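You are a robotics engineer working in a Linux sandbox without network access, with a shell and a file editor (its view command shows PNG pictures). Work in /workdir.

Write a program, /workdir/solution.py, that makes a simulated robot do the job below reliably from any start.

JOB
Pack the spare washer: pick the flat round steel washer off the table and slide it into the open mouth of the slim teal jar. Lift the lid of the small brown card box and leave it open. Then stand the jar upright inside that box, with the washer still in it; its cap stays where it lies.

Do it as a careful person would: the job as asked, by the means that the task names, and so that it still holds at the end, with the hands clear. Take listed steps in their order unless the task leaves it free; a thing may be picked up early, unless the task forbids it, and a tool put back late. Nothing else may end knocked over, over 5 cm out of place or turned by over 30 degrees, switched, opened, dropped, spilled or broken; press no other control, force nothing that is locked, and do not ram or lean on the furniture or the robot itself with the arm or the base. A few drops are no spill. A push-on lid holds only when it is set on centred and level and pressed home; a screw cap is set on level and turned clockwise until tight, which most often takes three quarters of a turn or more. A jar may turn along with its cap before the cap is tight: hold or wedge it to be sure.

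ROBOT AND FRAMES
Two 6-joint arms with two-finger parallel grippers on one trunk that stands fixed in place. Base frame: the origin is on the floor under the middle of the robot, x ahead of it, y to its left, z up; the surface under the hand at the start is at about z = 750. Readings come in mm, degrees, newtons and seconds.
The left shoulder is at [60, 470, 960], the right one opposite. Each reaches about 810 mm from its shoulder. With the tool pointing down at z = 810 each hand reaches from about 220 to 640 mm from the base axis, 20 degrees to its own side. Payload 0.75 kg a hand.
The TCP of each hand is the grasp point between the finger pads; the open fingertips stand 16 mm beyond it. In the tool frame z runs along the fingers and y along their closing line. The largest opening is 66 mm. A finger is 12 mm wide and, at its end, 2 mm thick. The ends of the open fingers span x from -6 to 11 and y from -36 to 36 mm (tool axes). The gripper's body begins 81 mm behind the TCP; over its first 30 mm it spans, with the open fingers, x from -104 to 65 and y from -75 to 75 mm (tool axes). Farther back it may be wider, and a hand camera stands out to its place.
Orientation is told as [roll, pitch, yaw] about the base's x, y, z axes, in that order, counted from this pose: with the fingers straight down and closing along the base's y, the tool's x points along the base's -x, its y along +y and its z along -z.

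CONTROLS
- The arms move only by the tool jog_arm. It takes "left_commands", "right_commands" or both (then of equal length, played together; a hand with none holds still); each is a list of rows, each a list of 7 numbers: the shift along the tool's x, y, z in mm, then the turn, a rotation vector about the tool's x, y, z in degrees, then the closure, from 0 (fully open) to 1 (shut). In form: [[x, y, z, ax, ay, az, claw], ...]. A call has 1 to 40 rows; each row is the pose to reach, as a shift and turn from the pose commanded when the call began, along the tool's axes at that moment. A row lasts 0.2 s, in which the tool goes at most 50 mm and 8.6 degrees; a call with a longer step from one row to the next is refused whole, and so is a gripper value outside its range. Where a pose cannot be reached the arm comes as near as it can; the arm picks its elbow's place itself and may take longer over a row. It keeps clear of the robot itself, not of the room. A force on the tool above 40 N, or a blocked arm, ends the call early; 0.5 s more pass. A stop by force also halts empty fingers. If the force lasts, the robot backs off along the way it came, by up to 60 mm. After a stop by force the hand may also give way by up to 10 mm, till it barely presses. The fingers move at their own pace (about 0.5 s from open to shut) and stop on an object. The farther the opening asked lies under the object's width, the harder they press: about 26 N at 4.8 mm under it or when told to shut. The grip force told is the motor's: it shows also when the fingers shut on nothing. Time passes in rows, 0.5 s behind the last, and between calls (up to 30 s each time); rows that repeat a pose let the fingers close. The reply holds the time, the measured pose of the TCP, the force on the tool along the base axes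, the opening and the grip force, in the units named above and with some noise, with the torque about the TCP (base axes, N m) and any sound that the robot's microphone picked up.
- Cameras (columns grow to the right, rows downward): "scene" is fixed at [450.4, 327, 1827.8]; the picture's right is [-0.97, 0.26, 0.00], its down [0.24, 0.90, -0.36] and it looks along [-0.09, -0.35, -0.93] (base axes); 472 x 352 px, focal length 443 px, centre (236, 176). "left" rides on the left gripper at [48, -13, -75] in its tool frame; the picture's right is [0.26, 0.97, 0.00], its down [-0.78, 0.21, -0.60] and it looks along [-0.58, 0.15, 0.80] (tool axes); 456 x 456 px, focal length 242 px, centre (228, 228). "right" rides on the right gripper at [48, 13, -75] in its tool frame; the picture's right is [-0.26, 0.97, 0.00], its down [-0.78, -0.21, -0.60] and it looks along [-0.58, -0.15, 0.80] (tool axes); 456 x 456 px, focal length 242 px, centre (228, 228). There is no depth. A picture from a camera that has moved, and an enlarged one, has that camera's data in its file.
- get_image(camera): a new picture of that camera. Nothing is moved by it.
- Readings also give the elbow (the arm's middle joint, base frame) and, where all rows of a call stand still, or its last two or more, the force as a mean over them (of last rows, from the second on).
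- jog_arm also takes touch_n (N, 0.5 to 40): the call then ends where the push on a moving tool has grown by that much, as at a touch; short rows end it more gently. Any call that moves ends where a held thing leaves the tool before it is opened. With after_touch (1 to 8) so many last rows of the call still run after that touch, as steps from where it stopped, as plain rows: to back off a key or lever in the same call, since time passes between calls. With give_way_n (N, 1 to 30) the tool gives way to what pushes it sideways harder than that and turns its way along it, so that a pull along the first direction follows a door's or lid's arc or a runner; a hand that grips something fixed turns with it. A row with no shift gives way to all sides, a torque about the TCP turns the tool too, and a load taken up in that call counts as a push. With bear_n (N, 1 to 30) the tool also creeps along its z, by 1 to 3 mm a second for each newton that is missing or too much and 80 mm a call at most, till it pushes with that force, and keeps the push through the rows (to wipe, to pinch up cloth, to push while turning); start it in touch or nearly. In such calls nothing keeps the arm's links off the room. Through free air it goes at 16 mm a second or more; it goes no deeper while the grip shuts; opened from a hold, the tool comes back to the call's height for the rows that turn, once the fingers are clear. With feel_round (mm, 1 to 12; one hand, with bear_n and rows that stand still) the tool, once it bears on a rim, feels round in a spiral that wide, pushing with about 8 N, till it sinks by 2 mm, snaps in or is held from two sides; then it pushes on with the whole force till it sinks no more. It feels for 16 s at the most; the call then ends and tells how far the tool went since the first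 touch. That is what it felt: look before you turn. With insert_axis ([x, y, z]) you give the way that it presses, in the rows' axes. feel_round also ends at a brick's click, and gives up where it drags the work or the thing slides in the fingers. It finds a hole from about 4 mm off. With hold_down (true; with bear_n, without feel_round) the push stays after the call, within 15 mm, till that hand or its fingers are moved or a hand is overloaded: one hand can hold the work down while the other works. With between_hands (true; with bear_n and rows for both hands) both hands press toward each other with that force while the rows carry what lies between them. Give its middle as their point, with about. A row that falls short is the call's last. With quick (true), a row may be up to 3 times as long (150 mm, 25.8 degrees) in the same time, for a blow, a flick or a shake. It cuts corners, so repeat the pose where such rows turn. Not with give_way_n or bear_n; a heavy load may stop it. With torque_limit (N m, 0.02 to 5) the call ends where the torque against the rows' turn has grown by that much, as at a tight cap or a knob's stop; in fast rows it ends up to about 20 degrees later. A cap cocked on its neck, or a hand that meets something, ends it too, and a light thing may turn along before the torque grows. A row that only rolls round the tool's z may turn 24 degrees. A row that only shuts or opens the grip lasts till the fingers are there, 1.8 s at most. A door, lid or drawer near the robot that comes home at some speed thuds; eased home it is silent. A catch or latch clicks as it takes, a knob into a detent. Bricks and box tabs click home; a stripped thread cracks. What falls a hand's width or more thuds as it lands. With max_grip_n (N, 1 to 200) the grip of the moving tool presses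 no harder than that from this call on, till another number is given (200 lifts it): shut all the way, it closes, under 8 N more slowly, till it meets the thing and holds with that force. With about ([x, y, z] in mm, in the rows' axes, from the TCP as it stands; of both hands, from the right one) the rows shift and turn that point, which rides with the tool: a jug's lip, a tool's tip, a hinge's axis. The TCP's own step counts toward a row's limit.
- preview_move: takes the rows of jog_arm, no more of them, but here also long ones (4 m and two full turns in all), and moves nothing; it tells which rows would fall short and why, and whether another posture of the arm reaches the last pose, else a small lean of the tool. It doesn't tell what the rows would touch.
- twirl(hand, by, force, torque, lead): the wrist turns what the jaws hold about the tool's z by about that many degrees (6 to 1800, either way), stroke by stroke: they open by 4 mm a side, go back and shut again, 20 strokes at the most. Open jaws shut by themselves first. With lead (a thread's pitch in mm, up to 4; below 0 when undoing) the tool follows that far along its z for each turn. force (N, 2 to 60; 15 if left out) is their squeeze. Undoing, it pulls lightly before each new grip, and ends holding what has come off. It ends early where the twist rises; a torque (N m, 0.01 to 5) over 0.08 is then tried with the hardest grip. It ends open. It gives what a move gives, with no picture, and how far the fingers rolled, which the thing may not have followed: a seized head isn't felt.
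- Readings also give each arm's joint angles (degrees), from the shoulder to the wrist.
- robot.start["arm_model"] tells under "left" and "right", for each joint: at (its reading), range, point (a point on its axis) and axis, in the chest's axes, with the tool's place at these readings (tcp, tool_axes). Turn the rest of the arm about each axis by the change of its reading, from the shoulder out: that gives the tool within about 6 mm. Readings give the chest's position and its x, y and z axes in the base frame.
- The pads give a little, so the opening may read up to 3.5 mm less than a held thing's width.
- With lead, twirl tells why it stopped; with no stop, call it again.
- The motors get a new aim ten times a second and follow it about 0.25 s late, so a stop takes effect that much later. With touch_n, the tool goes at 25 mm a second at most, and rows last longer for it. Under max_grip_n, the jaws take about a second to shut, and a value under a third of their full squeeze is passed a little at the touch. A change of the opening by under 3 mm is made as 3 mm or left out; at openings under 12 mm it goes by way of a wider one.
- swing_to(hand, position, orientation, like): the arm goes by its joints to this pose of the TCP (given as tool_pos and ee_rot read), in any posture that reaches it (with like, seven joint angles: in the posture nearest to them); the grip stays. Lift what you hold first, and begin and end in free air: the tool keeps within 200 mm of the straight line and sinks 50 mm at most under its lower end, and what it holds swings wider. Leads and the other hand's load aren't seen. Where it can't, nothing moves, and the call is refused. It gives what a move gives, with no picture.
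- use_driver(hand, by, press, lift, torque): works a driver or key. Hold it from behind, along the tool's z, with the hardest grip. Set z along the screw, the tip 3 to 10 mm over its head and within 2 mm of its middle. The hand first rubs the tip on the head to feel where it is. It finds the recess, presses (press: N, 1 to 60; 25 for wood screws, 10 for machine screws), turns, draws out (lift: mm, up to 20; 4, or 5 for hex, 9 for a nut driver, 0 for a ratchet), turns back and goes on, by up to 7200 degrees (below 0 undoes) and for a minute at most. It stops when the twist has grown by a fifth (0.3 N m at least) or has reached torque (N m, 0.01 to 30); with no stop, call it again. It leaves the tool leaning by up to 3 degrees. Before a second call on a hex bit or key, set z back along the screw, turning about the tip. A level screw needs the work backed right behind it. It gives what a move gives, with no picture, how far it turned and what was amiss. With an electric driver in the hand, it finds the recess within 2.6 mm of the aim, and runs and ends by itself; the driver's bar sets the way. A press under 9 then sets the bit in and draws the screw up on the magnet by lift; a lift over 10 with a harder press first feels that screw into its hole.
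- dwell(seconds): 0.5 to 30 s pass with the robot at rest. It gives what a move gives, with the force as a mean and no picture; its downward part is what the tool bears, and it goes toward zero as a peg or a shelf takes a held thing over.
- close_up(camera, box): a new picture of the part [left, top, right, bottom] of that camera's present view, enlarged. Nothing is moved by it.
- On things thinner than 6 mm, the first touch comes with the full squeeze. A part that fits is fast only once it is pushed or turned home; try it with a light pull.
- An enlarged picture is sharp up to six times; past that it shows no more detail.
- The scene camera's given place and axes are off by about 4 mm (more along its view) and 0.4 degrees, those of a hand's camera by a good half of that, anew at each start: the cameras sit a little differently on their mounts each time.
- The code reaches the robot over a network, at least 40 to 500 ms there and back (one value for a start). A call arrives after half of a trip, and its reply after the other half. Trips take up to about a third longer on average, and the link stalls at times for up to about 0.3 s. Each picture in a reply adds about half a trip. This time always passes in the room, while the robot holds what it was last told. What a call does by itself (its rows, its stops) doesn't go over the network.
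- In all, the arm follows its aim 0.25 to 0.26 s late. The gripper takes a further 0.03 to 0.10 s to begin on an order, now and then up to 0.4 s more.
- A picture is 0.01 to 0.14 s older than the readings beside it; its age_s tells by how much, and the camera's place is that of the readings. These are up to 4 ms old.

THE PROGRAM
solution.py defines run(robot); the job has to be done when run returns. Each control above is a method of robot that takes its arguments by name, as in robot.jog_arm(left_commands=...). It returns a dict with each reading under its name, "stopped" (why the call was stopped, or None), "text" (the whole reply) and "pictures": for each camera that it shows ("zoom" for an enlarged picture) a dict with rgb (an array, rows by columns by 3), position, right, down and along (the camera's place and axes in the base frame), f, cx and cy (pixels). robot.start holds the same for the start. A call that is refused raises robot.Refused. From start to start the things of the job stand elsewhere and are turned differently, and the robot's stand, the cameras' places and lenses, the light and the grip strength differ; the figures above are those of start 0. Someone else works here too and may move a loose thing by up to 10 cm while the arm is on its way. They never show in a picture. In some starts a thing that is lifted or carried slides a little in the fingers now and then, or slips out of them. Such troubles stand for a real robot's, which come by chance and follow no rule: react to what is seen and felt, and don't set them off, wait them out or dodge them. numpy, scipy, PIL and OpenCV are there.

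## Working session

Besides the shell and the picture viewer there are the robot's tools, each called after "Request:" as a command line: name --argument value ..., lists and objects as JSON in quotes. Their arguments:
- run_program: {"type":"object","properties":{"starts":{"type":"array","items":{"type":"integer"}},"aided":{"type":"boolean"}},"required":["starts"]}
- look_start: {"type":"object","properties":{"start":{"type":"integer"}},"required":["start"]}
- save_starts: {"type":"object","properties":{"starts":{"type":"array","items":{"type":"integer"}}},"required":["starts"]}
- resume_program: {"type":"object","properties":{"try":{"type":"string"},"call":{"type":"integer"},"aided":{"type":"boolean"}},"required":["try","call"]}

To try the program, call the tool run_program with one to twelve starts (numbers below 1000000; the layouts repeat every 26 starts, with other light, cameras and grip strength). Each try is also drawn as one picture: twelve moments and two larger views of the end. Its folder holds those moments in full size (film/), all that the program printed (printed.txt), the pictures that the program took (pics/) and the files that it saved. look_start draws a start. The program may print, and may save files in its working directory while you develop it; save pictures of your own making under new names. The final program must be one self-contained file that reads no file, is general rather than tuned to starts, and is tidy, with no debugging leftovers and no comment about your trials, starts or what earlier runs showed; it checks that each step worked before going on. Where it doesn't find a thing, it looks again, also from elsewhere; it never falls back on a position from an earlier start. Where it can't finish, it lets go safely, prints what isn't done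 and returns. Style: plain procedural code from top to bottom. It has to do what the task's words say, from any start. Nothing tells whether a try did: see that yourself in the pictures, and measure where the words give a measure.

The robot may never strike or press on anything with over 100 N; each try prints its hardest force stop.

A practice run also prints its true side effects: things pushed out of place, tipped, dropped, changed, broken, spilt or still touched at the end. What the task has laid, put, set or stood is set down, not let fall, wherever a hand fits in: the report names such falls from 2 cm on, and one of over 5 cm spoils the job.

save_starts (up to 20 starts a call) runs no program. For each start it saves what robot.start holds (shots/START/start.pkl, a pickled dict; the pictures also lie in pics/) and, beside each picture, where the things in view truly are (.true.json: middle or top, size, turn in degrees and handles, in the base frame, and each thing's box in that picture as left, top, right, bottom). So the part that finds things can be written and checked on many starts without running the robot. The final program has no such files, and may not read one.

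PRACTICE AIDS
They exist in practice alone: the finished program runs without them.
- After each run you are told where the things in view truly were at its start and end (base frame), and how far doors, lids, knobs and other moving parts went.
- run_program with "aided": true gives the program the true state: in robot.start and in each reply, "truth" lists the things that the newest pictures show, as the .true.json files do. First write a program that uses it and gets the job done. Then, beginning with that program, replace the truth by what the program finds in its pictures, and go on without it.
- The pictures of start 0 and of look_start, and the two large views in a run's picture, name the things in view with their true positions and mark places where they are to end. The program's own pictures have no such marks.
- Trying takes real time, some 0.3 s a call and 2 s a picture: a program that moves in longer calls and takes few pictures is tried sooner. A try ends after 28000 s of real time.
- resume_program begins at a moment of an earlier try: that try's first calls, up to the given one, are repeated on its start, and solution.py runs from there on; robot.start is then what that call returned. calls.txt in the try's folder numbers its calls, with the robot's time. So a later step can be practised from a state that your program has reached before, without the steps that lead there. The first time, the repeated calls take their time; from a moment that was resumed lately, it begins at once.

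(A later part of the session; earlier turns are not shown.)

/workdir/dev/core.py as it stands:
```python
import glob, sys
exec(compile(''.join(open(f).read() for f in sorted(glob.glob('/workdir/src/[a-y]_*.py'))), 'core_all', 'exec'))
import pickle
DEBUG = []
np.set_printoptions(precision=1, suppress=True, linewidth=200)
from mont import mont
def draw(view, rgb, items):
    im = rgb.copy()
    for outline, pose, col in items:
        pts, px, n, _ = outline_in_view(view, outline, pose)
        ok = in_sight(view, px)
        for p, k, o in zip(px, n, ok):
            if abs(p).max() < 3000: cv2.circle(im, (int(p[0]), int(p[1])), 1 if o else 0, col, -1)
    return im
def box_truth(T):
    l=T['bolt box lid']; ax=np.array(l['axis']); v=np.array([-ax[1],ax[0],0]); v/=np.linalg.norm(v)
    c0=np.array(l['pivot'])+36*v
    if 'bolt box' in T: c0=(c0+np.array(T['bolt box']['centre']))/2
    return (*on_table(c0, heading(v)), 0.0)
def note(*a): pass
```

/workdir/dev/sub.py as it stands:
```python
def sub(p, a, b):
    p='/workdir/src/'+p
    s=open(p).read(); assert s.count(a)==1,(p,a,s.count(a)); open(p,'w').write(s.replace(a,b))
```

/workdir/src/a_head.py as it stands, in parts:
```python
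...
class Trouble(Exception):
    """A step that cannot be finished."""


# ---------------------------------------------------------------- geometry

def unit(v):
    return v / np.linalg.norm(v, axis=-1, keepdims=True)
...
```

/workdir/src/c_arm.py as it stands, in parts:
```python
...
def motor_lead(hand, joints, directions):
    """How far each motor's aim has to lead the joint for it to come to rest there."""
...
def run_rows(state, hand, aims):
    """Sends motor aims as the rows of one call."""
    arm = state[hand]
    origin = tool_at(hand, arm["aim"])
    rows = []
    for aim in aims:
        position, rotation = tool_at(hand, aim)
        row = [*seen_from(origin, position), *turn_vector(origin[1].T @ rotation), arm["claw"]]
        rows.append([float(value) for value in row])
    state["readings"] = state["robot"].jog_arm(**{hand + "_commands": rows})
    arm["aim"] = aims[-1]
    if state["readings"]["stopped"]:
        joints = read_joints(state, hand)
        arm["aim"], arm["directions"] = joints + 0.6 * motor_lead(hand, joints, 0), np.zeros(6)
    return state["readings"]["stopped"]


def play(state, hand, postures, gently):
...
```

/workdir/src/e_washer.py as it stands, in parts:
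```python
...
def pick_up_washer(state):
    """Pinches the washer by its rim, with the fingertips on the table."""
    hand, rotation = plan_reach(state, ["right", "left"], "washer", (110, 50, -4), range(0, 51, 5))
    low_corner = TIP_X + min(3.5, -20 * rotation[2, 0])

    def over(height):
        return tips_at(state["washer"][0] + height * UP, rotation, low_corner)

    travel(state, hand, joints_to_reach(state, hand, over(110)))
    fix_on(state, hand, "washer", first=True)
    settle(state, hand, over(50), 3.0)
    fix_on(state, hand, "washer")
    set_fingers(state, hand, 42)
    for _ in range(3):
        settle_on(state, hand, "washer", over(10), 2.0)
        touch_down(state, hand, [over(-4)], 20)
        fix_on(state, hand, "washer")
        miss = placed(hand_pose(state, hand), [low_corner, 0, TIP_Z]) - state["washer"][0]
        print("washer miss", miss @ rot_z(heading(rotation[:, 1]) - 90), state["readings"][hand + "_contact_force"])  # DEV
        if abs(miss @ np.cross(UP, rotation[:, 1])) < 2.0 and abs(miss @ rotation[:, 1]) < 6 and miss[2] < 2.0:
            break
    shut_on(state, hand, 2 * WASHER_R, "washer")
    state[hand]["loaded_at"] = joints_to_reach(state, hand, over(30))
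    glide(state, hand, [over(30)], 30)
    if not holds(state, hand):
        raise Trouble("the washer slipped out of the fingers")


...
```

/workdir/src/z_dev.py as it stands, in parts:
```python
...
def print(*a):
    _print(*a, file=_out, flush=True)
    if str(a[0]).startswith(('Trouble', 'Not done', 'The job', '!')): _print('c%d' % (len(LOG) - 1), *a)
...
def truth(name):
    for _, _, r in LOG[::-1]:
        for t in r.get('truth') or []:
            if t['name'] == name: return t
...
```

```bash
cd /workdir; cat src/g_jar.py src/h_run.py src/z_dev.py; cat dev/build.sh dev/dry2.sh
```

```text
# ---------------------------------------------------------------- the jar
# While the jar is held, state["held"] has the hand, the grip (the jar's pose in the tool frame), the doubt
# about that (a covariance) and the way of its foot from where it stood to above the box.  The other hand watches.

CARRY_HEIGHT, OVER_RIM, DEEP_ENOUGH = 25.0, BOX_H + 20, BOX_H - 15
JAR_ENDS = [[0, 0, 0], [0, 0, JAR_H]]


def jar_in_hand(state):
    pose, grip = hand_pose(state, state["held"]["hand"]), state["held"]["grip"]
    return placed(pose, grip[0]), pose[1] @ grip[1]


def foot_in_box(state):
    return seen_from(state["box"], jar_in_hand(state)[0])


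def grip_for(pitch):
    """The jar's pose in the tool frame when the fingers lie on both sides of its neck."""
    rotation = hand_down(0, pitch).T
    return np.array([2.5, 0, 8]) - (JAR_H - 5) * rotation[:, 2], rotation


def holding_pose(hand, grip, foot, twist=0.0):
    """The tool's pose that holds the jar upright over a point, pointing away from the shoulder but for a twist."""
    axis = grip[1][:, 2]
    ahead = unit(np.cross([0, 1, 0], axis))
    rotation = rot_z(heading(foot - shoulder_of(hand)) + twist) @ np.array([ahead, np.cross(axis, ahead), axis])
    return foot - rotation @ grip[0], rotation


def retreat_from(pose):
    """Poses that take the open fingers off the jar's neck."""
    return [(pose[0] - back * pose[1][:, 2] + up * UP, pose[1]) for back, up in ((20, 20), (75, 30))]


def gaps_round_jar(state, feet):
    """The level gap from a jar on each of these feet to the box with its open lid and to the cap."""
    local = seen_from(state["box"], feet)[:, :2]
    gaps = [np.linalg.norm(np.maximum(abs(local - [middle, 0]) - [half, BOX_Y], 0), axis=1)
            for middle, half in ((0, BOX_X), (-BOX_X - 32, 24))]
    gaps += [np.linalg.norm(feet[:, :2] - cap, axis=1) - CAP_R for cap in state["caps"]]
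    return np.min(gaps, 0) - JAR_R


def ways_to_box(state):
    """Ways for the jar's foot with their costs: low to beside the box, clear of the lid, then up and over it."""
    box, start = state["box"], state["jar"][0]
    options = []
    for azimuth in range(-90, 91, 15):
        beside = eye_at(box[0], heading(box[1][:, 0]) + azimuth, 0, 125) + 15 * box[1][:, 0]
        for detour in [(start + beside) / 2] + [eye_at(box[0], angle, 0, 175) for angle in range(0, 360, 30)]:
            low = np.vstack([np.linspace(start, detour, 7), np.linspace(detour, beside, 7)[1:]])
            gaps = gaps_round_jar(state, low)
            if gaps.min() > min(25, gaps[0] - 1):
                length = np.linalg.norm(np.diff(low, axis=0), axis=1).sum()
                high = [beside + OVER_RIM * UP, placed(box, [6, 0, OVER_RIM])]
                options.append((length / 4 + abs(azimuth) / 16, np.vstack([low + CARRY_HEIGHT * UP, high])))
    return options


def plan_carry(state):
    """The hand, the grip and the way with which the jar can be both taken and stood in the box."""
    ends = [state["jar"][0], state["box"][0] + 15 * UP, state["box"][0] + (OVER_RIM + 10) * UP]

    def room_along(hand, pitch, feet):
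        return room_in(postures_for(state, hand, [holding_pose(hand, grip_for(pitch), foot) for foot in feet]))

    ways = ways_to_box(state)
    options = [(2 * abs(pitch - 34) + cost, hand, pitch, way) for hand in SIDE for pitch in range(10, 76, 5)
               if room_along(hand, pitch, ends) > 0.3 for cost, way in ways]
    plan = cheapest(options, lambda hand, pitch, way: room_along(hand, pitch, [*ends, *way[::2], way[-2]]))
    if plan is None:
        raise Trouble("no hand can take the jar to the box")
    return {"hand": plan[0], "grip": grip_for(plan[1]), "way": plan[2], "doubt": np.diag([60.0, 60.0, 0.0]) ** 2}


def pick_up_jar(state):
    held = plan_carry(state)
    hand = held["hand"]

    def back(distance, higher=0.0):
        position, rotation = holding_pose(hand, held["grip"], state["jar"][0])
        return position - distance * rotation[:, 2] + higher * UP, rotation

    park(state, other(hand))
    travel(state, hand, joints_to_reach(state, hand, back(100, 10)))
    fix_on(state, hand, "jar", first=True)
    settle_on(state, hand, "jar", back(45, 5), 2.5)
    settle_on(state, hand, "jar", back(0), 1.8, 30)
    if np.linalg.norm((state["jar"][0] - held["way"][0])[:2]) > 15:
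        raise Trouble("the jar has been moved")
    shut_on(state, hand, 2 * NECK_R, "jar")
    pose = hand_pose(state, hand)
    state["held"] = dict(held, grip=(seen_from(pose, state["jar"][0]) * [1, 0, 1], pose[1].T))


def carry(state, feet, speed):
    """Carries the upright jar over these points."""
    hand, grip = state["held"]["hand"], state["held"]["grip"]
    stopped = glide(state, hand, [holding_pose(hand, grip, foot) for foot in feet], speed)
    state["jar"] = jar_in_hand(state)
    if not holds(state, hand):
        raise Trouble("the jar slipped out of the fingers")
    if stopped:
        raise Trouble("the jar has met something")


def watching_postures(state, hand):
    """Two postures in which a free hand sees the box: from aside, and as much along its long walls as can be."""
    box, middle = state["box"], state["box"][0] + 90 * UP
    shown = np.vstack([corners_of("box", box), corners_of("jar", (middle - 30 * UP, box[1]))[::3]])

    def best(cost_of):
        eyes = []
        for azimuth, elevation, distance in product(range(-170, 171, 10), (18, 33), (280, 350, 430, 520, 620)):
            eye = eye_at(middle, heading(box[1][:, 0]) + azimuth, elevation, distance)
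            hidden = gap_to_jar(np.column_stack([np.linspace(eye, middle, 20), np.full(20, 10)]), state["jar"]) < 0
            if np.linalg.norm(eye - shoulder_of(hand)) < 750:
                eyes.append((cost_of(azimuth, hidden) + distance / 20 - elevation / 5, eye))
        joints = posture_to_look(state, hand, eyes, middle, sights=(2.0, 0.6), shown=shown)
        if joints is None:
            raise Trouble("no camera can get a view of the box")
        return joints

    along = best(lambda azimuth, hidden: 0.7 * abs(abs(azimuth) - 85))
    facing = heading(seen_from(box, placed(pose_at_joints(state, hand, along), state[hand]["camera"]["eye"])))
    aside = best(lambda azimuth, hidden: 15 * hidden - 90 * min(abs(np.sin(np.radians(azimuth - facing))), 0.75))
    return aside, along


def walls_facing(box, eye):
    """The corners of those walls and of the lid that show an eye their outer side."""
    x, y, z = seen_from(box, eye)
    walls = [block(*np.sign([x, x]) * BOX_X, -BOX_Y, BOX_Y, 0, BOX_H)] * int(abs(x) > BOX_X)
    walls += [block(-BOX_X, BOX_X, *np.sign([y, y]) * BOX_Y, 0, BOX_H)] * int(abs(y) > BOX_Y)
    if heading([x + BOX_X, z - BOX_H]) % 360 > box[2]:
        walls.append(box_parts(box[2])[1])
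    return [placed(box, wall) for wall in walls]


def sight_jar(state, hand, first=False):
    """One view of box and jar from a hand; returns the eye, the jar's foot and its top in the box's frame."""
    box, jar, tcp = state["box"], state["jar"], hand_pose(state, hand)[0]
    doubt = 22 + 0.1 * np.linalg.norm(box[0] - tcp) if first else 10.0
    view = take_view(state, hand, np.vstack([corners_of("box", box), corners_of("jar", jar)]), doubt)
    tilt = 3.0 if first else 1.0
    box_view = dict(view, hidden=view["hidden"] | (cv2.dilate(view["maps"][..., 2], np.ones((7, 7))) > 0.25))
    seen_box, share = align(box_view, box_outline, box, tcp, [doubt / 2] * 3 + [tilt, tilt, 2 * tilt, 2], doubt, 8)
    note(box_view, "box", box, seen_box, share, "watch")  # DEV
    if share < LEAST_SHARE["box"]:
        raise Trouble("the box is not where it was seen")
    for wall in walls_facing(seen_box, view["eye"]):
        hide(view, wall)
    guess, carrier = carried_over(jar, box, seen_box), carried_over(hand_pose(state, other(hand)), box, seen_box)
    for finger in finger_corners(opening_of(state, other(hand))):
        if (placed(carrier, finger.mean(0)) - guess[0]) @ ((view["eye"] - guess[0]) * [1, 1, 0]) > 0:
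            hide(view, placed(carrier, finger))
    seen_jar, share = align(view, jar_outline, guess, placed(guess, [0, 0, JAR_H]),
                            [doubt / 2] * 3 + [1.5 * tilt, 1.5 * tilt, 0], doubt, 8)
    note(view, "jar", guess, seen_jar, share, "watch")  # DEV
    if share < LEAST_SHARE["jar"]:
        raise Trouble("the jar is not where it should be")
    correct_hand(state, hand, "box", seen_box)
    return seen_from(seen_box, [view["eye"], *placed(seen_jar, JAR_ENDS)])


def correct_grip(state, sight):
    """Corrects the jar's pose in the fingers by a sight, which counts far more across its line than along it.

    Over the box its height is corrected too, beyond what a sight may be off by: then the jar has slid.
    """
    held, ends = state["held"], seen_from(state["box"], placed(jar_in_hand(state), JAR_ENDS))
    line = unit((sight[1] - sight[0]) * [1, 1, 0])
    doubt = held["doubt"] + np.diag([1.0, 1.0, 0.0])
    gain = doubt @ np.linalg.inv(doubt + 400 * np.outer(line, line) + 0.4 * np.eye(3))
    slid = np.clip(sight[1][2] - ends[0][2], -15, 15) * (np.hypot(*ends[0][:2]) < BOX_Y)
    foot, top = placed(state["box"], ends + (sight[1:] - ends) @ gain.T + (slid - np.clip(slid, -2, 2)) * UP)
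    pose = hand_pose(state, held["hand"])
    state["jar"] = foot, turn(np.degrees(np.cross(UP, unit(top - foot))))
    held["grip"], held["doubt"] = (seen_from(pose, foot), pose[1].T @ state["jar"][1]), doubt - gain @ doubt
    print("   foot", foot_in_box(state), "seen", sight[1], "tilt", (state["box"][1].T @ state["jar"][1][:, 2])[:2] * 57.3, "eye", sight[0], true_foot())  # DEV


def carry_beside_box(state):
    """Carries the jar to beside the box; returns the postures from which the other hand is to watch it."""
    hand, grip, way = (state["held"][key] for key in ("hand", "grip", "way"))
    carry(state, way[:-2], 60)
    feet = *way[-2:], state["box"][0] + 15 * UP
    poses = [holding_pose(hand, grip, foot) for foot in feet]
    state[hand]["reserved"] = [arm_balls(hand, pose, joints=joints_to_reach(state, hand, pose))
                               for pose in poses + retreat_from(poses[-1])]
    state[hand]["reserved"] += [[[*(foot + z * UP), JAR_R] for foot in feet for z in range(20, int(JAR_H), 30)]]
    return watching_postures(state, other(hand))


def lower_till_borne(state):
    """Lowers the jar in small steps till two in a row fall short, or three while it is still high."""
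    place, short = jar_in_hand(state)[0][:2], 0
    for _ in range(20):
        height = jar_in_hand(state)[0][2]
        carry(state, [np.append(place, height - 4)], 15)
        print("   down", height - jar_in_hand(state)[0][2], foot_in_box(state), true_foot())  # DEV
        short = short + 1 if jar_in_hand(state)[0][2] > height - 2.4 else 0
        if short >= 2 + (height > TABLE + DEEP_ENOUGH - 5):
            return


def enter_box(state, aside, along):
    """Lowers the jar between the box's long walls, which leave it a millimetre on each side, till it is borne.

    Where it catches on the rim, it is lifted and tried again, in the end a little off the middle.
    """
    hand, watcher = state["held"]["hand"], other(state["held"]["hand"])

    def look_from(posture):
        travel(state, watcher, posture, 150)
        correct_grip(state, sight_jar(state, watcher, first=True))

    def go_to(x, z):
        carry(state, [placed(state["box"], [x, np.clip(foot_in_box(state)[1], -4, 4), z])], 20)
        correct_grip(state, sight_jar(state, watcher))

    look_from(aside)
    carry(state, state["held"]["way"][-2:], 50)
    for x in (0, 0, 1.5, -1.5, 3, -3):
        go_to(3, BOX_H + 16)
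        look_from(along)
        for z in (BOX_H + 10, BOX_H + 5):
            go_to(x, z)
        for _ in range(4):
            miss = x - foot_in_box(state)[0]
            if abs(miss) < 0.8:
                break
            nudge(state, hand, state["held"]["grip"][0], 0.8 * miss * state["box"][1][:, 0])
            print("   nudge", miss, x - foot_in_box(state)[0])  # DEV
        go_to(x, BOX_H - 9)
        if foot_in_box(state)[2] < BOX_H - 4:
            lower_till_borne(state)
            if sight_jar(state, watcher)[1][2] < DEEP_ENOUGH:
                return
        print("! caught", foot_in_box(state), true_foot())  # DEV
        go_to(foot_in_box(state)[0], OVER_RIM)
        look_from(aside)
    raise Trouble("the jar does not go into the box")


def bed_jar_in(state):
    """Twists the jar to and fro under a light push, so that loose parts in the box settle flat under it."""
    hand, grip = state["held"]["hand"], state["held"]["grip"]
    poses = [holding_pose(hand, grip, jar_in_hand(state)[0] - 6 * UP, twist) for twist in (0, 9, -9, 9, -9, 9, -9, 0)]
    if room_in(postures_for(state, hand, poses)) > 0.3:
        touch_down(state, hand, poses, 80)
    state["jar"] = jar_in_hand(state)
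    print("   bedded", foot_in_box(state), state["readings"][hand + "_contact_force"], true_foot())  # DEV


def let_jar_go(state):
    hand, state["held"] = state["held"]["hand"], None
    set_fingers(state, hand, FULL_OPENING)
    glide(state, hand, retreat_from(hand_pose(state, hand)), 40)


def set_jar_down(state):
    """Stands the jar where it is if it is deep in the box, else back where it came from."""
    way, foot, within = state["held"]["way"], jar_in_hand(state)[0], foot_in_box(state)
    if abs(within[0]) > BOX_X or abs(within[1]) > BOX_Y or within[2] > DEEP_ENOUGH:
        nearest = np.argmin(np.linalg.norm(way - foot, axis=1))
        carry(state, [np.append(foot[:2], way[nearest][2]), *way[nearest::-1]], 50)
    lower_till_borne(state)
    let_jar_go(state)


def check_jar_in_box(state, hand, first):
    _, foot, top = sight_jar(state, hand, first)
    print("end", foot, top, state["box"][2], true_foot())  # DEV
    if abs(foot[0]) > 15 or abs(foot[1]) > BOX_Y - 15 or foot[2] > DEEP_ENOUGH or unit(top - foot)[2] < 0.985:
        raise Trouble("the jar does not stand in the box")


def stand_jar_in_box(state):
    find_jar_and_cap(state)
    if np.linalg.norm(state["jar"][0] - state["box"][0]) < BOX_Y - 10:
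        watcher = min(SIDE, key=lambda hand: np.linalg.norm(state["box"][0] - shoulder_of(hand)))
        travel(state, watcher, watching_postures(state, watcher)[state["attempt"] % 2])
        check_jar_in_box(state, watcher, first=True)
        return
    find(state, "box")
    if state["box"][2] < 90:
        open_lid(state)
    pick_up_jar(state)
    watcher = other(state["held"]["hand"])
    enter_box(state, *carry_beside_box(state))
    bed_jar_in(state)
    let_jar_go(state)
    check_jar_in_box(state, watcher, first=False)


# ---------------------------------------------------------------- the job

def back_off(state):
    """Sets a held jar down and takes the empty hands up and out of the way, so that a step can begin."""
    for hand in SIDE:
        state[hand]["reserved"] = []
    if state["held"] is not None:
        with suppress(Trouble):
            park(state, other(state["held"]["hand"]))
        if holds(state, state["held"]["hand"]):
            set_jar_down(state)
        else:
            state["jar"], state["held"] = on_table(jar_in_hand(state)[0]), None
    for hand in free_hands(state):
        joints = read_joints(state, hand)
        higher = raised(hand, joints, min(tool_at(hand, joints)[0][2] + 70, TABLE + JAR_H + 90))
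        if higher[1] < joints[1]:
            follow(state, hand, postures_between(hand, joints, higher, 70))
        if state[hand]["claw"]:
            set_fingers(state, hand, FULL_OPENING)
    for hand in free_hands(state):
        park(state, hand)


def hands_clear(state):
    """Leaves both hands empty and away from the things."""
    for hand in SIDE:
        if holds(state, hand) and state["held"] is None:
            lay_washer_back(state, hand)
    back_off(state)


def accomplish(state, step):
    """Tries a step till its own check passes, eight times at the most; tells whether it did."""
    for attempt in range(8):
        state["attempt"] = attempt
        try:
            back_off(state)
            step(state)
            return True
        except (Trouble, state["robot"].Refused) as trouble:
            print("Trouble:", trouble)
    return False


def run(robot):
    state = new_state(robot)
    for hand in SIDE:
        calibrate_camera(state, hand)
    undone = [(put_washer_in_jar, "putting the washer into the jar"), (open_lid, "opening the box's lid"),
              (stand_jar_in_box, "standing the jar in the box")]
    while undone and accomplish(state, undone[0][0]):
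        undone.pop(0)
    if not accomplish(state, hands_clear):
        undone.append((hands_clear, "taking the hands clear"))
    print("Not done: " + "; ".join(words for _, words in undone) if undone else "The job is done.")


import pickle, traceback
np.set_printoptions(precision=1, suppress=True, linewidth=200)
DEBUG, LOG = [], []
_print, _out = print, open('dev.txt', 'w')
def print(*a):
    _print(*a, file=_out, flush=True)
    if str(a[0]).startswith(('Trouble', 'Not done', 'The job', '!')): _print('c%d' % (len(LOG) - 1), *a)
class Recorder:
    def __init__(self, robot): self._r = robot; self.start = robot.start; self.Refused = robot.Refused; self.n = 0; LOG.append(('start', {}, robot.start))
    def complete(self):
        if len(self.start.get('pictures') or {}) < 3 or 'left_tool_pos' not in self.start:
            self.start = dict(self._r.dwell(seconds=0.5))
            self.start['pictures'] = {c: self._r.get_image(camera=c)['pictures'][c] for c in ('scene', 'left', 'right')}
        return self
    def __getattr__(self, name):
        f = getattr(self._r, name)
        def call(**kw):
            r = f(**kw); self.n += 1
            LOG.append((name, kw, {k: v for k, v in r.items() if k != 'pictures'}))
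            if r.get('stopped'): print('! stopped:', r['stopped'][:90])
            for l in r['text'].split('\n'):
                if l.startswith('heard'): print('  call', self.n, l)
            return r
        return call
_make_view = make_view
def make_view(picture, *a):
    v = _make_view(picture, *a); v['rgb'] = picture['rgb']; return v
def truth(name):
    for _, _, r in LOG[::-1]:
        for t in r.get('truth') or []:
            if t['name'] == name: return t
def true_foot():
    j, l = truth('teal ribbed jar'), truth('bolt box lid')
    if not (j and l): return ''
    ax = unit(np.array(l['axis'])); v = np.array([-ax[1], ax[0], 0])
    g = truth('spares box'); box = on_table(g['top'], heading(v))
    t = truth('teal jar')
    return 'true centre %s foot %s z %s tilt %s lid %s' % (seen_from(box, j['centre']), t and seen_from(box, t['top']), j['foot_top_z'], j['tilt'], l['now'])
def note(view, thing, before, after, share, tag):
    print('%2d c%d' % (len(DEBUG), len(LOG) - 1), tag, thing, round(share, 2), after[0] - before[0], turn_vector(after[1] @ before[1].T), *np.round(after[2:], 1))
    DEBUG.append(({k: v.copy() if k == 'hidden' else v for k, v in view.items() if k not in ('maps', 'colours')}, thing, before, after, tag, len(LOG) - 1))
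def dev_dump():
    for n, (view, thing, before, after, tag, _) in enumerate(DEBUG):
        im = view['rgb'].copy()
        for pose, col in ((before, (0, 0, 255)), (after, (255, 0, 0))):
            _, px, _, _ = outline_in_view(view, OUTLINES[thing], pose)
            for p, o in zip(px, in_sight(view, px)):
                if o: cv2.circle(im, (int(p[0]), int(p[1])), 1, col, -1)
        cv2.putText(im, '%d %s' % (n, tag), (4, im.shape[0] - 8), 0, .7, (255, 255, 0), 2)
        cv2.imwrite('fit_%02d.jpg' % n, im[..., ::-1])
    pickle.dump({'log': LOG, 'fits': DEBUG}, open('log.pkl', 'wb'))
_run = run
def run(robot):
    try: _run(Recorder(robot).complete())
    finally: dev_dump()

def true_box():
    l = truth('bolt box lid'); ax = unit(np.array(l['axis'])); v = np.array([-ax[1], ax[0], 0])
    return (*on_table(np.array(l['pivot']) + 36 * v, heading(v)), l['now']), l['pivot'][2], (truth('bolt box') or {}).get('tilt')
#!/bin/bash
# build.sh [experiment.py] : development build;  build.sh final : clean build
cd /workdir
if [ "$1" = final ]; then cat src/[a-y]_*.py | grep -v '# DEV$' > solution.py
else cat src/[a-y]_*.py $1 src/z_dev.py > solution.py; fi
python3 -m py_compile solution.py
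cd /workdir/dev; export OMP_NUM_THREADS=1 OPENBLAS_NUM_THREADS=1; (python3 dry.py 'range(13)' $@ > d0.txt 2>&1 & python3 dry.py 'range(13,26)' $@ > d1.txt 2>&1; wait); cat d0.txt d1.txt
```

```bash
cd /workdir; cat dev/dry.py; cat dev/sub.py; dev/build.sh; time bash dev/dry2.sh | tail -40
```

```text
"""Kinematic dry run: perfect arms, vision replaced by truth; checks the planning over layouts."""
from core import *
import core, json, time, io, contextlib
G=core.__dict__
G['true_foot']=lambda:''
def load(n):
    start=pickle.load(open(f'/workdir/shots/{n}/start.pkl','rb'))
    T={}
    for f in glob.glob(f'/workdir/shots/{n}/pics/*.true.json'):
        for t in json.load(open(f))['things']: T[t['name']]=t
    return start,T
class Fake:
    class Refused(Exception): pass
    def __init__(s,start,world): s.start=start; s.world=world; s.r={k:v for k,v in start.items() if k!='pictures'}; s.rows=0; s.min=(999,None)
def run_rows(state,hand,aims,**o):
    rb=state['robot']; arm=state[hand]; arm['aim']=aims[-1]; rb.rows+=len(aims)
    j=aims[-1]
    for _ in range(3): j=aims[-1]-motor_lead(hand,j,arm['directions'])
    if all((a==aims[0]).all() for a in aims) and len(aims)==5: j=read_joints(state,hand)
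    def put(j):
        p,R=tool_at(hand,j)
        rb.r[hand+'_tool_pos']=p; rb.r[hand+'_ee_rot']=Rotation.from_matrix(R@TOOL_DOWN).as_euler('xyz',degrees=True); rb.r[hand+'_joint angles']=np.insert(j,2,0)
    old=read_joints(state,hand); state['readings']=rb.r; put(j)
    if state['held'] and state['held']['hand']==hand:
        f=foot_in_box(state)
        if f[2]<(21 if abs(f[:2]).max()<30 else -1): put(old)
    z=tool_at(hand,j)[0][2]
    rb.r[hand+'_opening']=(1-arm['claw'])*66 if arm['claw']<1 else (rb.r[hand+'_opening'] if rb.r[hand+'_opening'] in(24,55) else 24 if z<800 else 55)
    if state['held']:
        a,b=(arm_balls(h,hand_pose(state,h),joints=read_joints(state,h)) for h in SIDE)
        rb.min=min(rb.min,(gap_to_balls(a,b),'arms'))
def find(state,thing): 
    if thing!='box' or state['box'] is None: state[thing]=state['robot'].world[thing]
    return True
def sight_jar(state,hand,first=False):
    s=seen_from(state['box'],[camera_now(state,hand)['eye'],*placed(state['jar'],[[0,0,0],[0,0,195]])])
    state['robot'].world.setdefault('eyes',[]).append((round(heading(s[0])),round(np.linalg.norm(s[0]))))
    return s
def washer_in_jar(state):
    mouth = state["jar"][0] + JAR_H * UP
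    go_to_look(state, ["right", "left"], [(0, mouth + 145 * UP)], mouth, sights=(2.0, 0.0, -0.5)); return True
def inspect_box(state,hands): view_box(state,hands)
def find_jar_and_cap(state):
    find(state,'jar'); v=make_view(state['robot'].start['pictures']['scene']); hide(v,corners_of('jar',state['robot'].world.get('jar0',state['jar']))); state['caps']=cap_places(v)
G.update(find_jar_and_cap=find_jar_and_cap,run_rows=run_rows,find=find,find_from_above=find,fix_on=lambda *a,**k:None,calibrate_camera=lambda *a:None,sight_jar=sight_jar,washer_in_jar=washer_in_jar,inspect_box=inspect_box,true_box=lambda:'')
def dry(n,move=None,seed=0):
    start,T=load(n)
    w={'washer':on_table(T['washer']['centre']),'jar':on_table(T['teal ribbed jar']['centre']),'box':box_truth(T)}
    w['jar0']=w['jar']
    rng=np.random.default_rng(seed*100+n)
    if move:
        while True:
            d=rot_z(rng.uniform(0,360))@[rng.uniform(50,100),0,0]
            if all(np.linalg.norm(w[move][0]+d-w[k][0])>(130 if 'box' in (k,move) else 80) for k in w if k!=move): break
        w[move]=(w[move][0]+d,*w[move][1:])
    rb=Fake(start,w); out=io.StringIO(); t=time.time()
    with contextlib.redirect_stdout(out): run(rb)
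    L=[l for l in out.getvalue().split('\n') if l.startswith(('chosen','Trouble','Not done'))]
    import re
    L=[l.replace('chosen ','').replace("'",'').replace(',','') for l in L]
    e=w.get('eyes',[0,0,0])
    print(n,move or '',w[move][0][:2] if move else '',' | '.join(dict.fromkeys(L)),e[0],e[2:3],'gap %.0f'%rb.min[0],'%ds'%(rb.rows*.2),'cpu %.0f'%(time.time()-t),flush=True)
if __name__=='__main__':
    for n in eval(sys.argv[1]): dry(n,*sys.argv[2:3],*map(int,sys.argv[3:]))
def sub(p, a, b):
    p='/workdir/src/'+p
    s=open(p).read(); assert s.count(a)==1,(p,a,s.count(a)); open(p,'w').write(s.replace(a,b))
0   [right 0 0 0] 1.5 | [right 0 55 0] 1.36 | [left 0 48 24 0 -1] 1.08 | [left 40] 0.72 (30, 485) [(80, 485)] gap 62 145s cpu 2
1   [right 0 10 0] 1.19 | [right 0 40 0] 1.12 | [left 0 42 24 0 -1] 1.32 | [left 35] 1.38 (20, 466) [(60, 387)] gap 78 154s cpu 2
2   [right 0 0 0] 1.37 | [right 0 50 0] 1.26 | [left 0 30 0 10 -1] 1.3 | [left 35] 1.5 (-30, 387) [(-80, 574)] gap 88 133s cpu 2
3   [right 0 0 0] 1.5 | [right 0 55 0] 1.24 | [left 0 42 0 0 -1] 1.5 | [left 35] 1.5 (10, 466) [(50, 387)] gap 73 137s cpu 2
4   [right 0 0 -60] 1.45 | [right 0 20 0] 1.5 | [left 0 24 0 40 1] 0.91 | [left 35] 1.5 (-30, 406) [(-80, 485)] gap 93 134s cpu 3
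5   [right 0 0 0] 1.5 | [right 0 40 0] 1.35 | [left 0 30 0 10 -1] 1.48 | [left 35] 1.5 (-30, 406) [(-80, 574)] gap 95 135s cpu 2
6   [right 0 0 0] 1.5 | [right 0 35 0] 1.39 | [left 0 42 0 0 1] 1.5 | [left 35] 1.5 (150, 387) [(100, 485)] gap 152 126s cpu 2
7   [right 0 0 0] 1.5 | [right 0 50 0] 1.28 | [left 0 42 0 -10 1] 1.32 | [left 35] 1.5 (160, 406) [(110, 485)] gap 125 125s cpu 2
8   [right 0 0 0] 1.5 | [right 0 20 0] 1.5 | [left 0 24 0 -50 -1] 1.03 | [left 40] 1.21 (-140, 406) [(-90, 485)] gap 86 142s cpu 3
9   [right 0 0 0] 1.5 | [right 0 55 0] 1.08 | [left 0 30 0 0 1] 1.5 | [left 35] 1.5 (160, 466) [(110, 466)] gap 204 133s cpu 1
10   [right 0 0 0] 1.5 | [right 0 25 0] 1.17 | [left 0 42 0 10 1] 1.5 | [left 35] 1.5 (140, 387) [(90, 406)] gap 92 144s cpu 2
11   [right 0 0 0] 1.5 | [right 0 60 0] 1.02 | [left 0 42 0 -30 1] 1.29 | [left 35] 1.5 (-160, 387) [(-110, 387)] gap 107 134s cpu 2
12   [right 0 0 0] 1.5 | [right 0 20 0] 1.5 | [left 0 42 0 -40 1] 1.37 | [left 40] 1.18 (-170, 387) [(140, 485)] gap 138 150s cpu 1
13   [right 0 0 0] 1.5 | [right 0 55 0] 0.98 | [left 0 42 24 0 1] 1.5 | [left 35] 1.5 (140, 406) [(90, 485)] gap 112 133s cpu 2
14   [right 40 35 0] 1.42 | [right 0 20 0] 1.5 | [left 105 42 0 0 1] 0.89 | [left 0 8 0 0 -1] 1.32 | [left 35] 1.5 (-130, 387) [(-80, 485)] gap 87 155s cpu 4
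15   [right 0 0 0] 1.5 | [right 0 20 0] 1.36 | [left 0 42 0 0 -1] 1.5 | [left 35] 1.5 (-10, 485) [(60, 406)] gap 52 152s cpu 2
16   [right 0 0 0] 1.5 | [right 0 20 0] 1.5 | [left 0 42 0 0 -1] 1.5 | [left 35] 1.5 (0, 466) [(50, 387)] gap 105 138s cpu 2
17   [right 0 0 0] 1.5 | [right 0 30 0] 1.3 | [left 0 42 24 -10 1] 1.17 | [left 45] 1.36 (140, 574) [(100, 387)] gap 141 138s cpu 2
18   [right 0 0 0] 1.5 | [right 0 35 0] 1.45 | [left 0 42 24 0 1] 1.5 | [left 45] 1.06 (140, 485) [(90, 485)] gap 155 140s cpu 2
19   [right 0 0 0] 1.5 | [right 0 20 0] 1.5 | [left 0 24 0 30 -1] 1.17 | [right 35] 1.5 (-30, 485) [(-80, 338)] gap 76 136s cpu 3
20   [right 0 15 0] 1.34 | [right 0 45 0] 1.29 | [left 0 42 24 10 1] 1.44 | [left 40] 1.31 (140, 338) [(90, 406)] gap 93 147s cpu 2
21   [right 0 0 0] 1.5 | [right 0 20 0] 1.5 | [left 0 42 0 -10 1] 1.5 | [left 35] 1.5 (150, 338) [(100, 485)] gap 52 132s cpu 2
22   [right 0 0 0] 1.5 | [right 0 20 0] 1.5 | [left 0 24 0 20 -1] 1.5 | [left 35] 1.5 (50, 485) [(90, 338)] gap 76 138s cpu 3
23   [right 0 0 0] 1.5 | [right 0 30 0] 1.44 | [left 0 42 0 30 -1] 1.5 | [left 35] 1.5 (0, 485) [(60, 406)] gap 65 148s cpu 2
24   [right 0 0 0] 1.15 | [right 0 30 0] 1.29 | [left 0 48 0 10 1] 1.36 | [left 35] 1.5 (120, 406) [(80, 485)] gap 109 147s cpu 2
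25   [right 0 0 0] 1.5 | [right 0 45 0] 1.37 | [left 0 42 0 0 -1] 1.5 | [left 35] 1.5 (30, 485) [(80, 485)] gap 77 127s cpu 2
real	0m27.192s
user	0m50.071s
sys	0m0.445s
```

```bash
cd /workdir; ls runs | tail -15; grep -v "settle\|error" runs/031_start78/dev.txt | cut -c1-170; cat runs/031_start78/printed.txt; ls runs/031_start78
```

```text
030_start70
030_start71
030_start72
031_start55
031_start65
031_start67
031_start73
031_start74
031_start75
031_start76
031_start77
031_start78
031_start79
031_start80
031_start82
 0 c5 search scene jar 0.89 [-1.5  0.4 -0.9] [0.4 0.2 0.1]
caps [array([598., -64.])]
 1 c8 search scene box 0.94 [ 4.  15.5  0.4] [-0.1  0.1 -8.1] -0.0
 2 c10 search scene washer 1.0 [-0.8  1.5 -0.1] [ 0. -0. -0.]
chosen ['right', 0, 0, 0] 1.5
 3 c12 fix right washer 1.0 [-2.3  5.8 -2.3] [-0.7 -0.3 -0. ]
 4 c14 fix right washer 1.0 [-0.7 -1.7  1.2] [-0.1 -0.5 -0. ]
 5 c18 fix right washer 1.0 [ 0.5 -0.6  0.8] [0.2 0.1 0. ]
 6 c21 fix right washer 1.0 [ 0.4 -0.1 -0.2] [ 0.2 -0.1  0. ]
washer miss [0.4 0.2 0.2] [-6.1, -5.5, 12.7]
shut on washer 22.3
chosen ['right', 0, 55, 0] 1.38
! stopped: stopped in row 15 (right hand): the held thing left the tool; the commanded pose is now th
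  call 24 heard: thud
Trouble: the right arm was stopped on its way
 7 c29 search scene jar 0.88 [-5.2  4.  -0.8] [ 0.4  0.2 -0.1]
caps [array([598., -64.])]
 8 c32 search scene washer 1.0 [ 1.8 -0.5 -0. ] [-0.  0.  0.]
chosen ['right', 0, 0, 0] 1.16
 9 c34 fix right washer 1.0 [-0.   3.5 -0.4] [-0.2  0.2 -0. ]
10 c36 fix right washer 1.0 [-0.  -0.8  0.3] [ 0.1 -0.1  0. ]
11 c39 fix right washer 1.0 [ 0.4 -0.5  0.3] [0.3 0.2 0. ]
12 c42 fix right washer 1.0 [ 0.3 -0.1  0. ] [0.2 0.1 0. ]
washer miss [ 0.1 -0.6 -0.7] [-4.9, -5.9, 5.3]
shut on washer 22.6
chosen ['right', 0, 55, 0] 1.36
! stopped: stopped in row 20 (right hand): the held thing left the tool; the commanded pose is now th
  call 45 heard: thud
Trouble: the right arm was stopped on its way
  call 46 heard: thud, thud
  call 47 heard: thud
13 c49 search scene jar 0.88 [-5.2 -0.1 -0.8] [0.3 0.2 0. ]
caps [array([598., -64.])]
14 c62 fix left jar 1.0 [-9.1 -1.1  3.3] [-1.3  0.7 -0. ]
15 c64 fix left jar 0.99 [ 0.  -0.2 -0.2] [-0.1  0.  -0. ]
16 c65 inside jar 0 [0. 0. 0.] [0. 0. 0.]
washer on floor 0.0
Trouble: the washer is nowhere to be seen
17 c95 search scene jar 0.86 [-5.2  3.8 -0.8] [ 0.3  0.2 -0. ]
caps [array([598., -64.])]
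18 c108 fix left jar 0.98 [-0.4  0.1  0. ] [-0.   0.1 -0. ]
19 c110 fix left jar 0.99 [-0.3 -0.3  0.3] [-0.  0.  0.]
20 c111 inside jar 0 [0. 0. 0.] [0. 0. 0.]
washer on floor 0.0
Trouble: the washer is nowhere to be seen
21 c141 search scene jar 0.88 [-5.4  0.3 -0.9] [ 0.4  0.2 -0.2]
caps [array([598., -64.])]
22 c154 fix left jar 0.99 [ 0.6 -0.2  0.1] [ 0. -0.  0.]
23 c155 fix left jar 0.99 [0.1 0.5 0.4] [-0. -0. -0.]
24 c156 inside jar 0 [0. 0. 0.] [0. 0. 0.]
washer on floor 0.0
Trouble: the washer is nowhere to be seen
25 c187 search scene jar 0.85 [-5.  -0.5 -0.8] [ 0.2  0.1 -0. ]
caps [array([598., -64.])]
26 c200 fix left jar 0.99 [-0.2  0.7 -0.5] [ 0.1 -0.1 -0. ]
27 c201 fix left jar 0.99 [0.4 0.2 0.4] [-0. -0. -0.]
28 c202 inside jar 0 [0. 0. 0.] [0. 0. 0.]
washer on floor 0.0
Trouble: the washer is nowhere to be seen
29 c232 search scene jar 0.87 [-1.2 -0.2 -0.9] [0.3 0.2 0.1]
caps [array([598., -64.])]
30 c245 fix left jar 0.96 [-0.3 -0.6 -0.6] [-0.   0.1  0. ]
31 c247 fix left jar 0.99 [-0.2 -0.5  0.1] [0. 0. 0.]
32 c248 inside jar 0 [0. 0. 0.] [0. 0. 0.]
washer on floor 0.0
Trouble: the washer is nowhere to be seen
33 c277 search scene jar 0.89 [-1.5  0.6 -0.8] [ 0.5  0.2 -0.1]
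caps [array([598., -64.])]
34 c290 fix left jar 0.96 [ 0.5 -0.1  0.1] [-0. -0. -0.]
35 c293 fix left jar 0.98 [-0.1 -0.3 -0.1] [ 0. -0.  0.]
36 c294 inside jar 0 [0. 0. 0.] [0. 0. 0.]
washer on floor 0.0
Trouble: the washer is nowhere to be seen
Not done: putting the washer into the jar; opening the box's lid; standing the jar in the box
c24 ! stopped: stopped in row 15 (right hand): the held thing left the tool; the commanded pose is now th
c24 Trouble: the right arm was stopped on its way
c45 ! stopped: stopped in row 20 (right hand): the held thing left the tool; the commanded pose is now th
c45 Trouble: the right arm was stopped on its way
c93 Trouble: the washer is nowhere to be seen
c139 Trouble: the washer is nowhere to be seen
c185 Trouble: the washer is nowhere to be seen
c230 Trouble: the washer is nowhere to be seen
c275 Trouble: the washer is nowhere to be seen
c323 Trouble: the washer is nowhere to be seen
c323 Not done: putting the washer into the jar; opening the box's lid; standing the jar in the box
calls.txt
dev.txt
film
film.png
fit_00.jpg
fit_01.jpg
fit_02.jpg
fit_03.jpg
fit_04.jpg
fit_05.jpg
fit_06.jpg
fit_07.jpg
fit_08.jpg
fit_09.jpg
fit_10.jpg
fit_11.jpg
fit_12.jpg
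fit_13.jpg
fit_14.jpg
fit_15.jpg
fit_16.jpg
fit_17.jpg
fit_18.jpg
fit_19.jpg
fit_20.jpg
fit_21.jpg
fit_22.jpg
fit_23.jpg
fit_24.jpg
fit_25.jpg
fit_26.jpg
fit_27.jpg
fit_28.jpg
fit_29.jpg
fit_30.jpg
fit_31.jpg
fit_32.jpg
fit_33.jpg
fit_34.jpg
fit_35.jpg
fit_36.jpg
log.pkl
pics
printed.txt
solution.py
```

```bash
cd /workdir; cp -r src src_bak5; grep -l "left the tool" runs/0[23]*/dev.txt | while read f; do echo $f $(grep "left the tool" $f | sed 's/.*(\(left\|right\) hand).*/\1/' | tr '\n' ' '); done; grep -h "left the tool" runs/031_start82/calls.txt | head -3
cd dev; cat > e1.py <<'EOF'
from sub import sub
sub('a_head.py', '''    """A step that cannot be finished."""
''', '''    """A step that cannot be finished."""


class Slip(Trouble):
    """A held thing has left the fingers."""
''')
sub('c_arm.py', '''        arm["aim"], arm["directions"] = joints + 0.6 * motor_lead(hand, joints, 0), np.zeros(6)
    return''', '''        arm["aim"], arm["directions"] = joints + 0.6 * motor_lead(hand, joints, 0), np.zeros(6)
        if "left the tool" in state["readings"]["stopped"]:
            raise Slip("what the %s hand held has slipped out" % hand)
    return''')
s=open('/workdir/src/e_washer.py').read().replace('raise Trouble("the washer slipped out','raise Slip("the washer slipped out'); open('/workdir/src/e_washer.py','w').write(s)
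sub('g_jar.py','raise Trouble("the jar slipped out','raise Slip("the jar slipped out')
sub('h_run.py', '''    """Tries a step till its own check passes, eight times at the most; tells whether it did."""
    for attempt in range(8):
        state["attempt"] = attempt
        try:''', '''    """Tries a step till its own check passes or it has failed eight times, where a slip counts half; tells whether it passed."""
    failures = 0.0
    while failures < 8:
        state["attempt"] = int(failures)
        try:''')
sub('h_run.py', '''            print("Trouble:", trouble)
''', '''            print("Trouble:", trouble)
            failures += 0.5 if isinstance(trouble, Slip) else 1.0
''')
sub('z_dev.py', '''    l = truth('bolt box lid'); ax''', '''    l = truth('bolt box lid')
    if not l: return ''
    ax''')
EOF
python3 e1.py; cd ..; dev/build.sh; grep -n "Slip" solution.py
```

```text
runs/022_start65/dev.txt left
runs/022_start67/dev.txt right
runs/023_start52/dev.txt left
runs/030_start58/dev.txt right right right right left
runs/031_start67/dev.txt right
runs/031_start73/dev.txt right right
runs/031_start78/dev.txt right right
runs/031_start82/dev.txt left
47:class Slip(Trouble):
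650:            raise Slip("what the %s hand held has slipped out" % hand)
1157:        raise Slip("the washer slipped out of the fingers")
1179:        raise Slip("the washer slipped out of the fingers")
1469:        raise Slip("the jar slipped out of the fingers")
1707:            failures += 0.5 if isinstance(trouble, Slip) else 1.0
```

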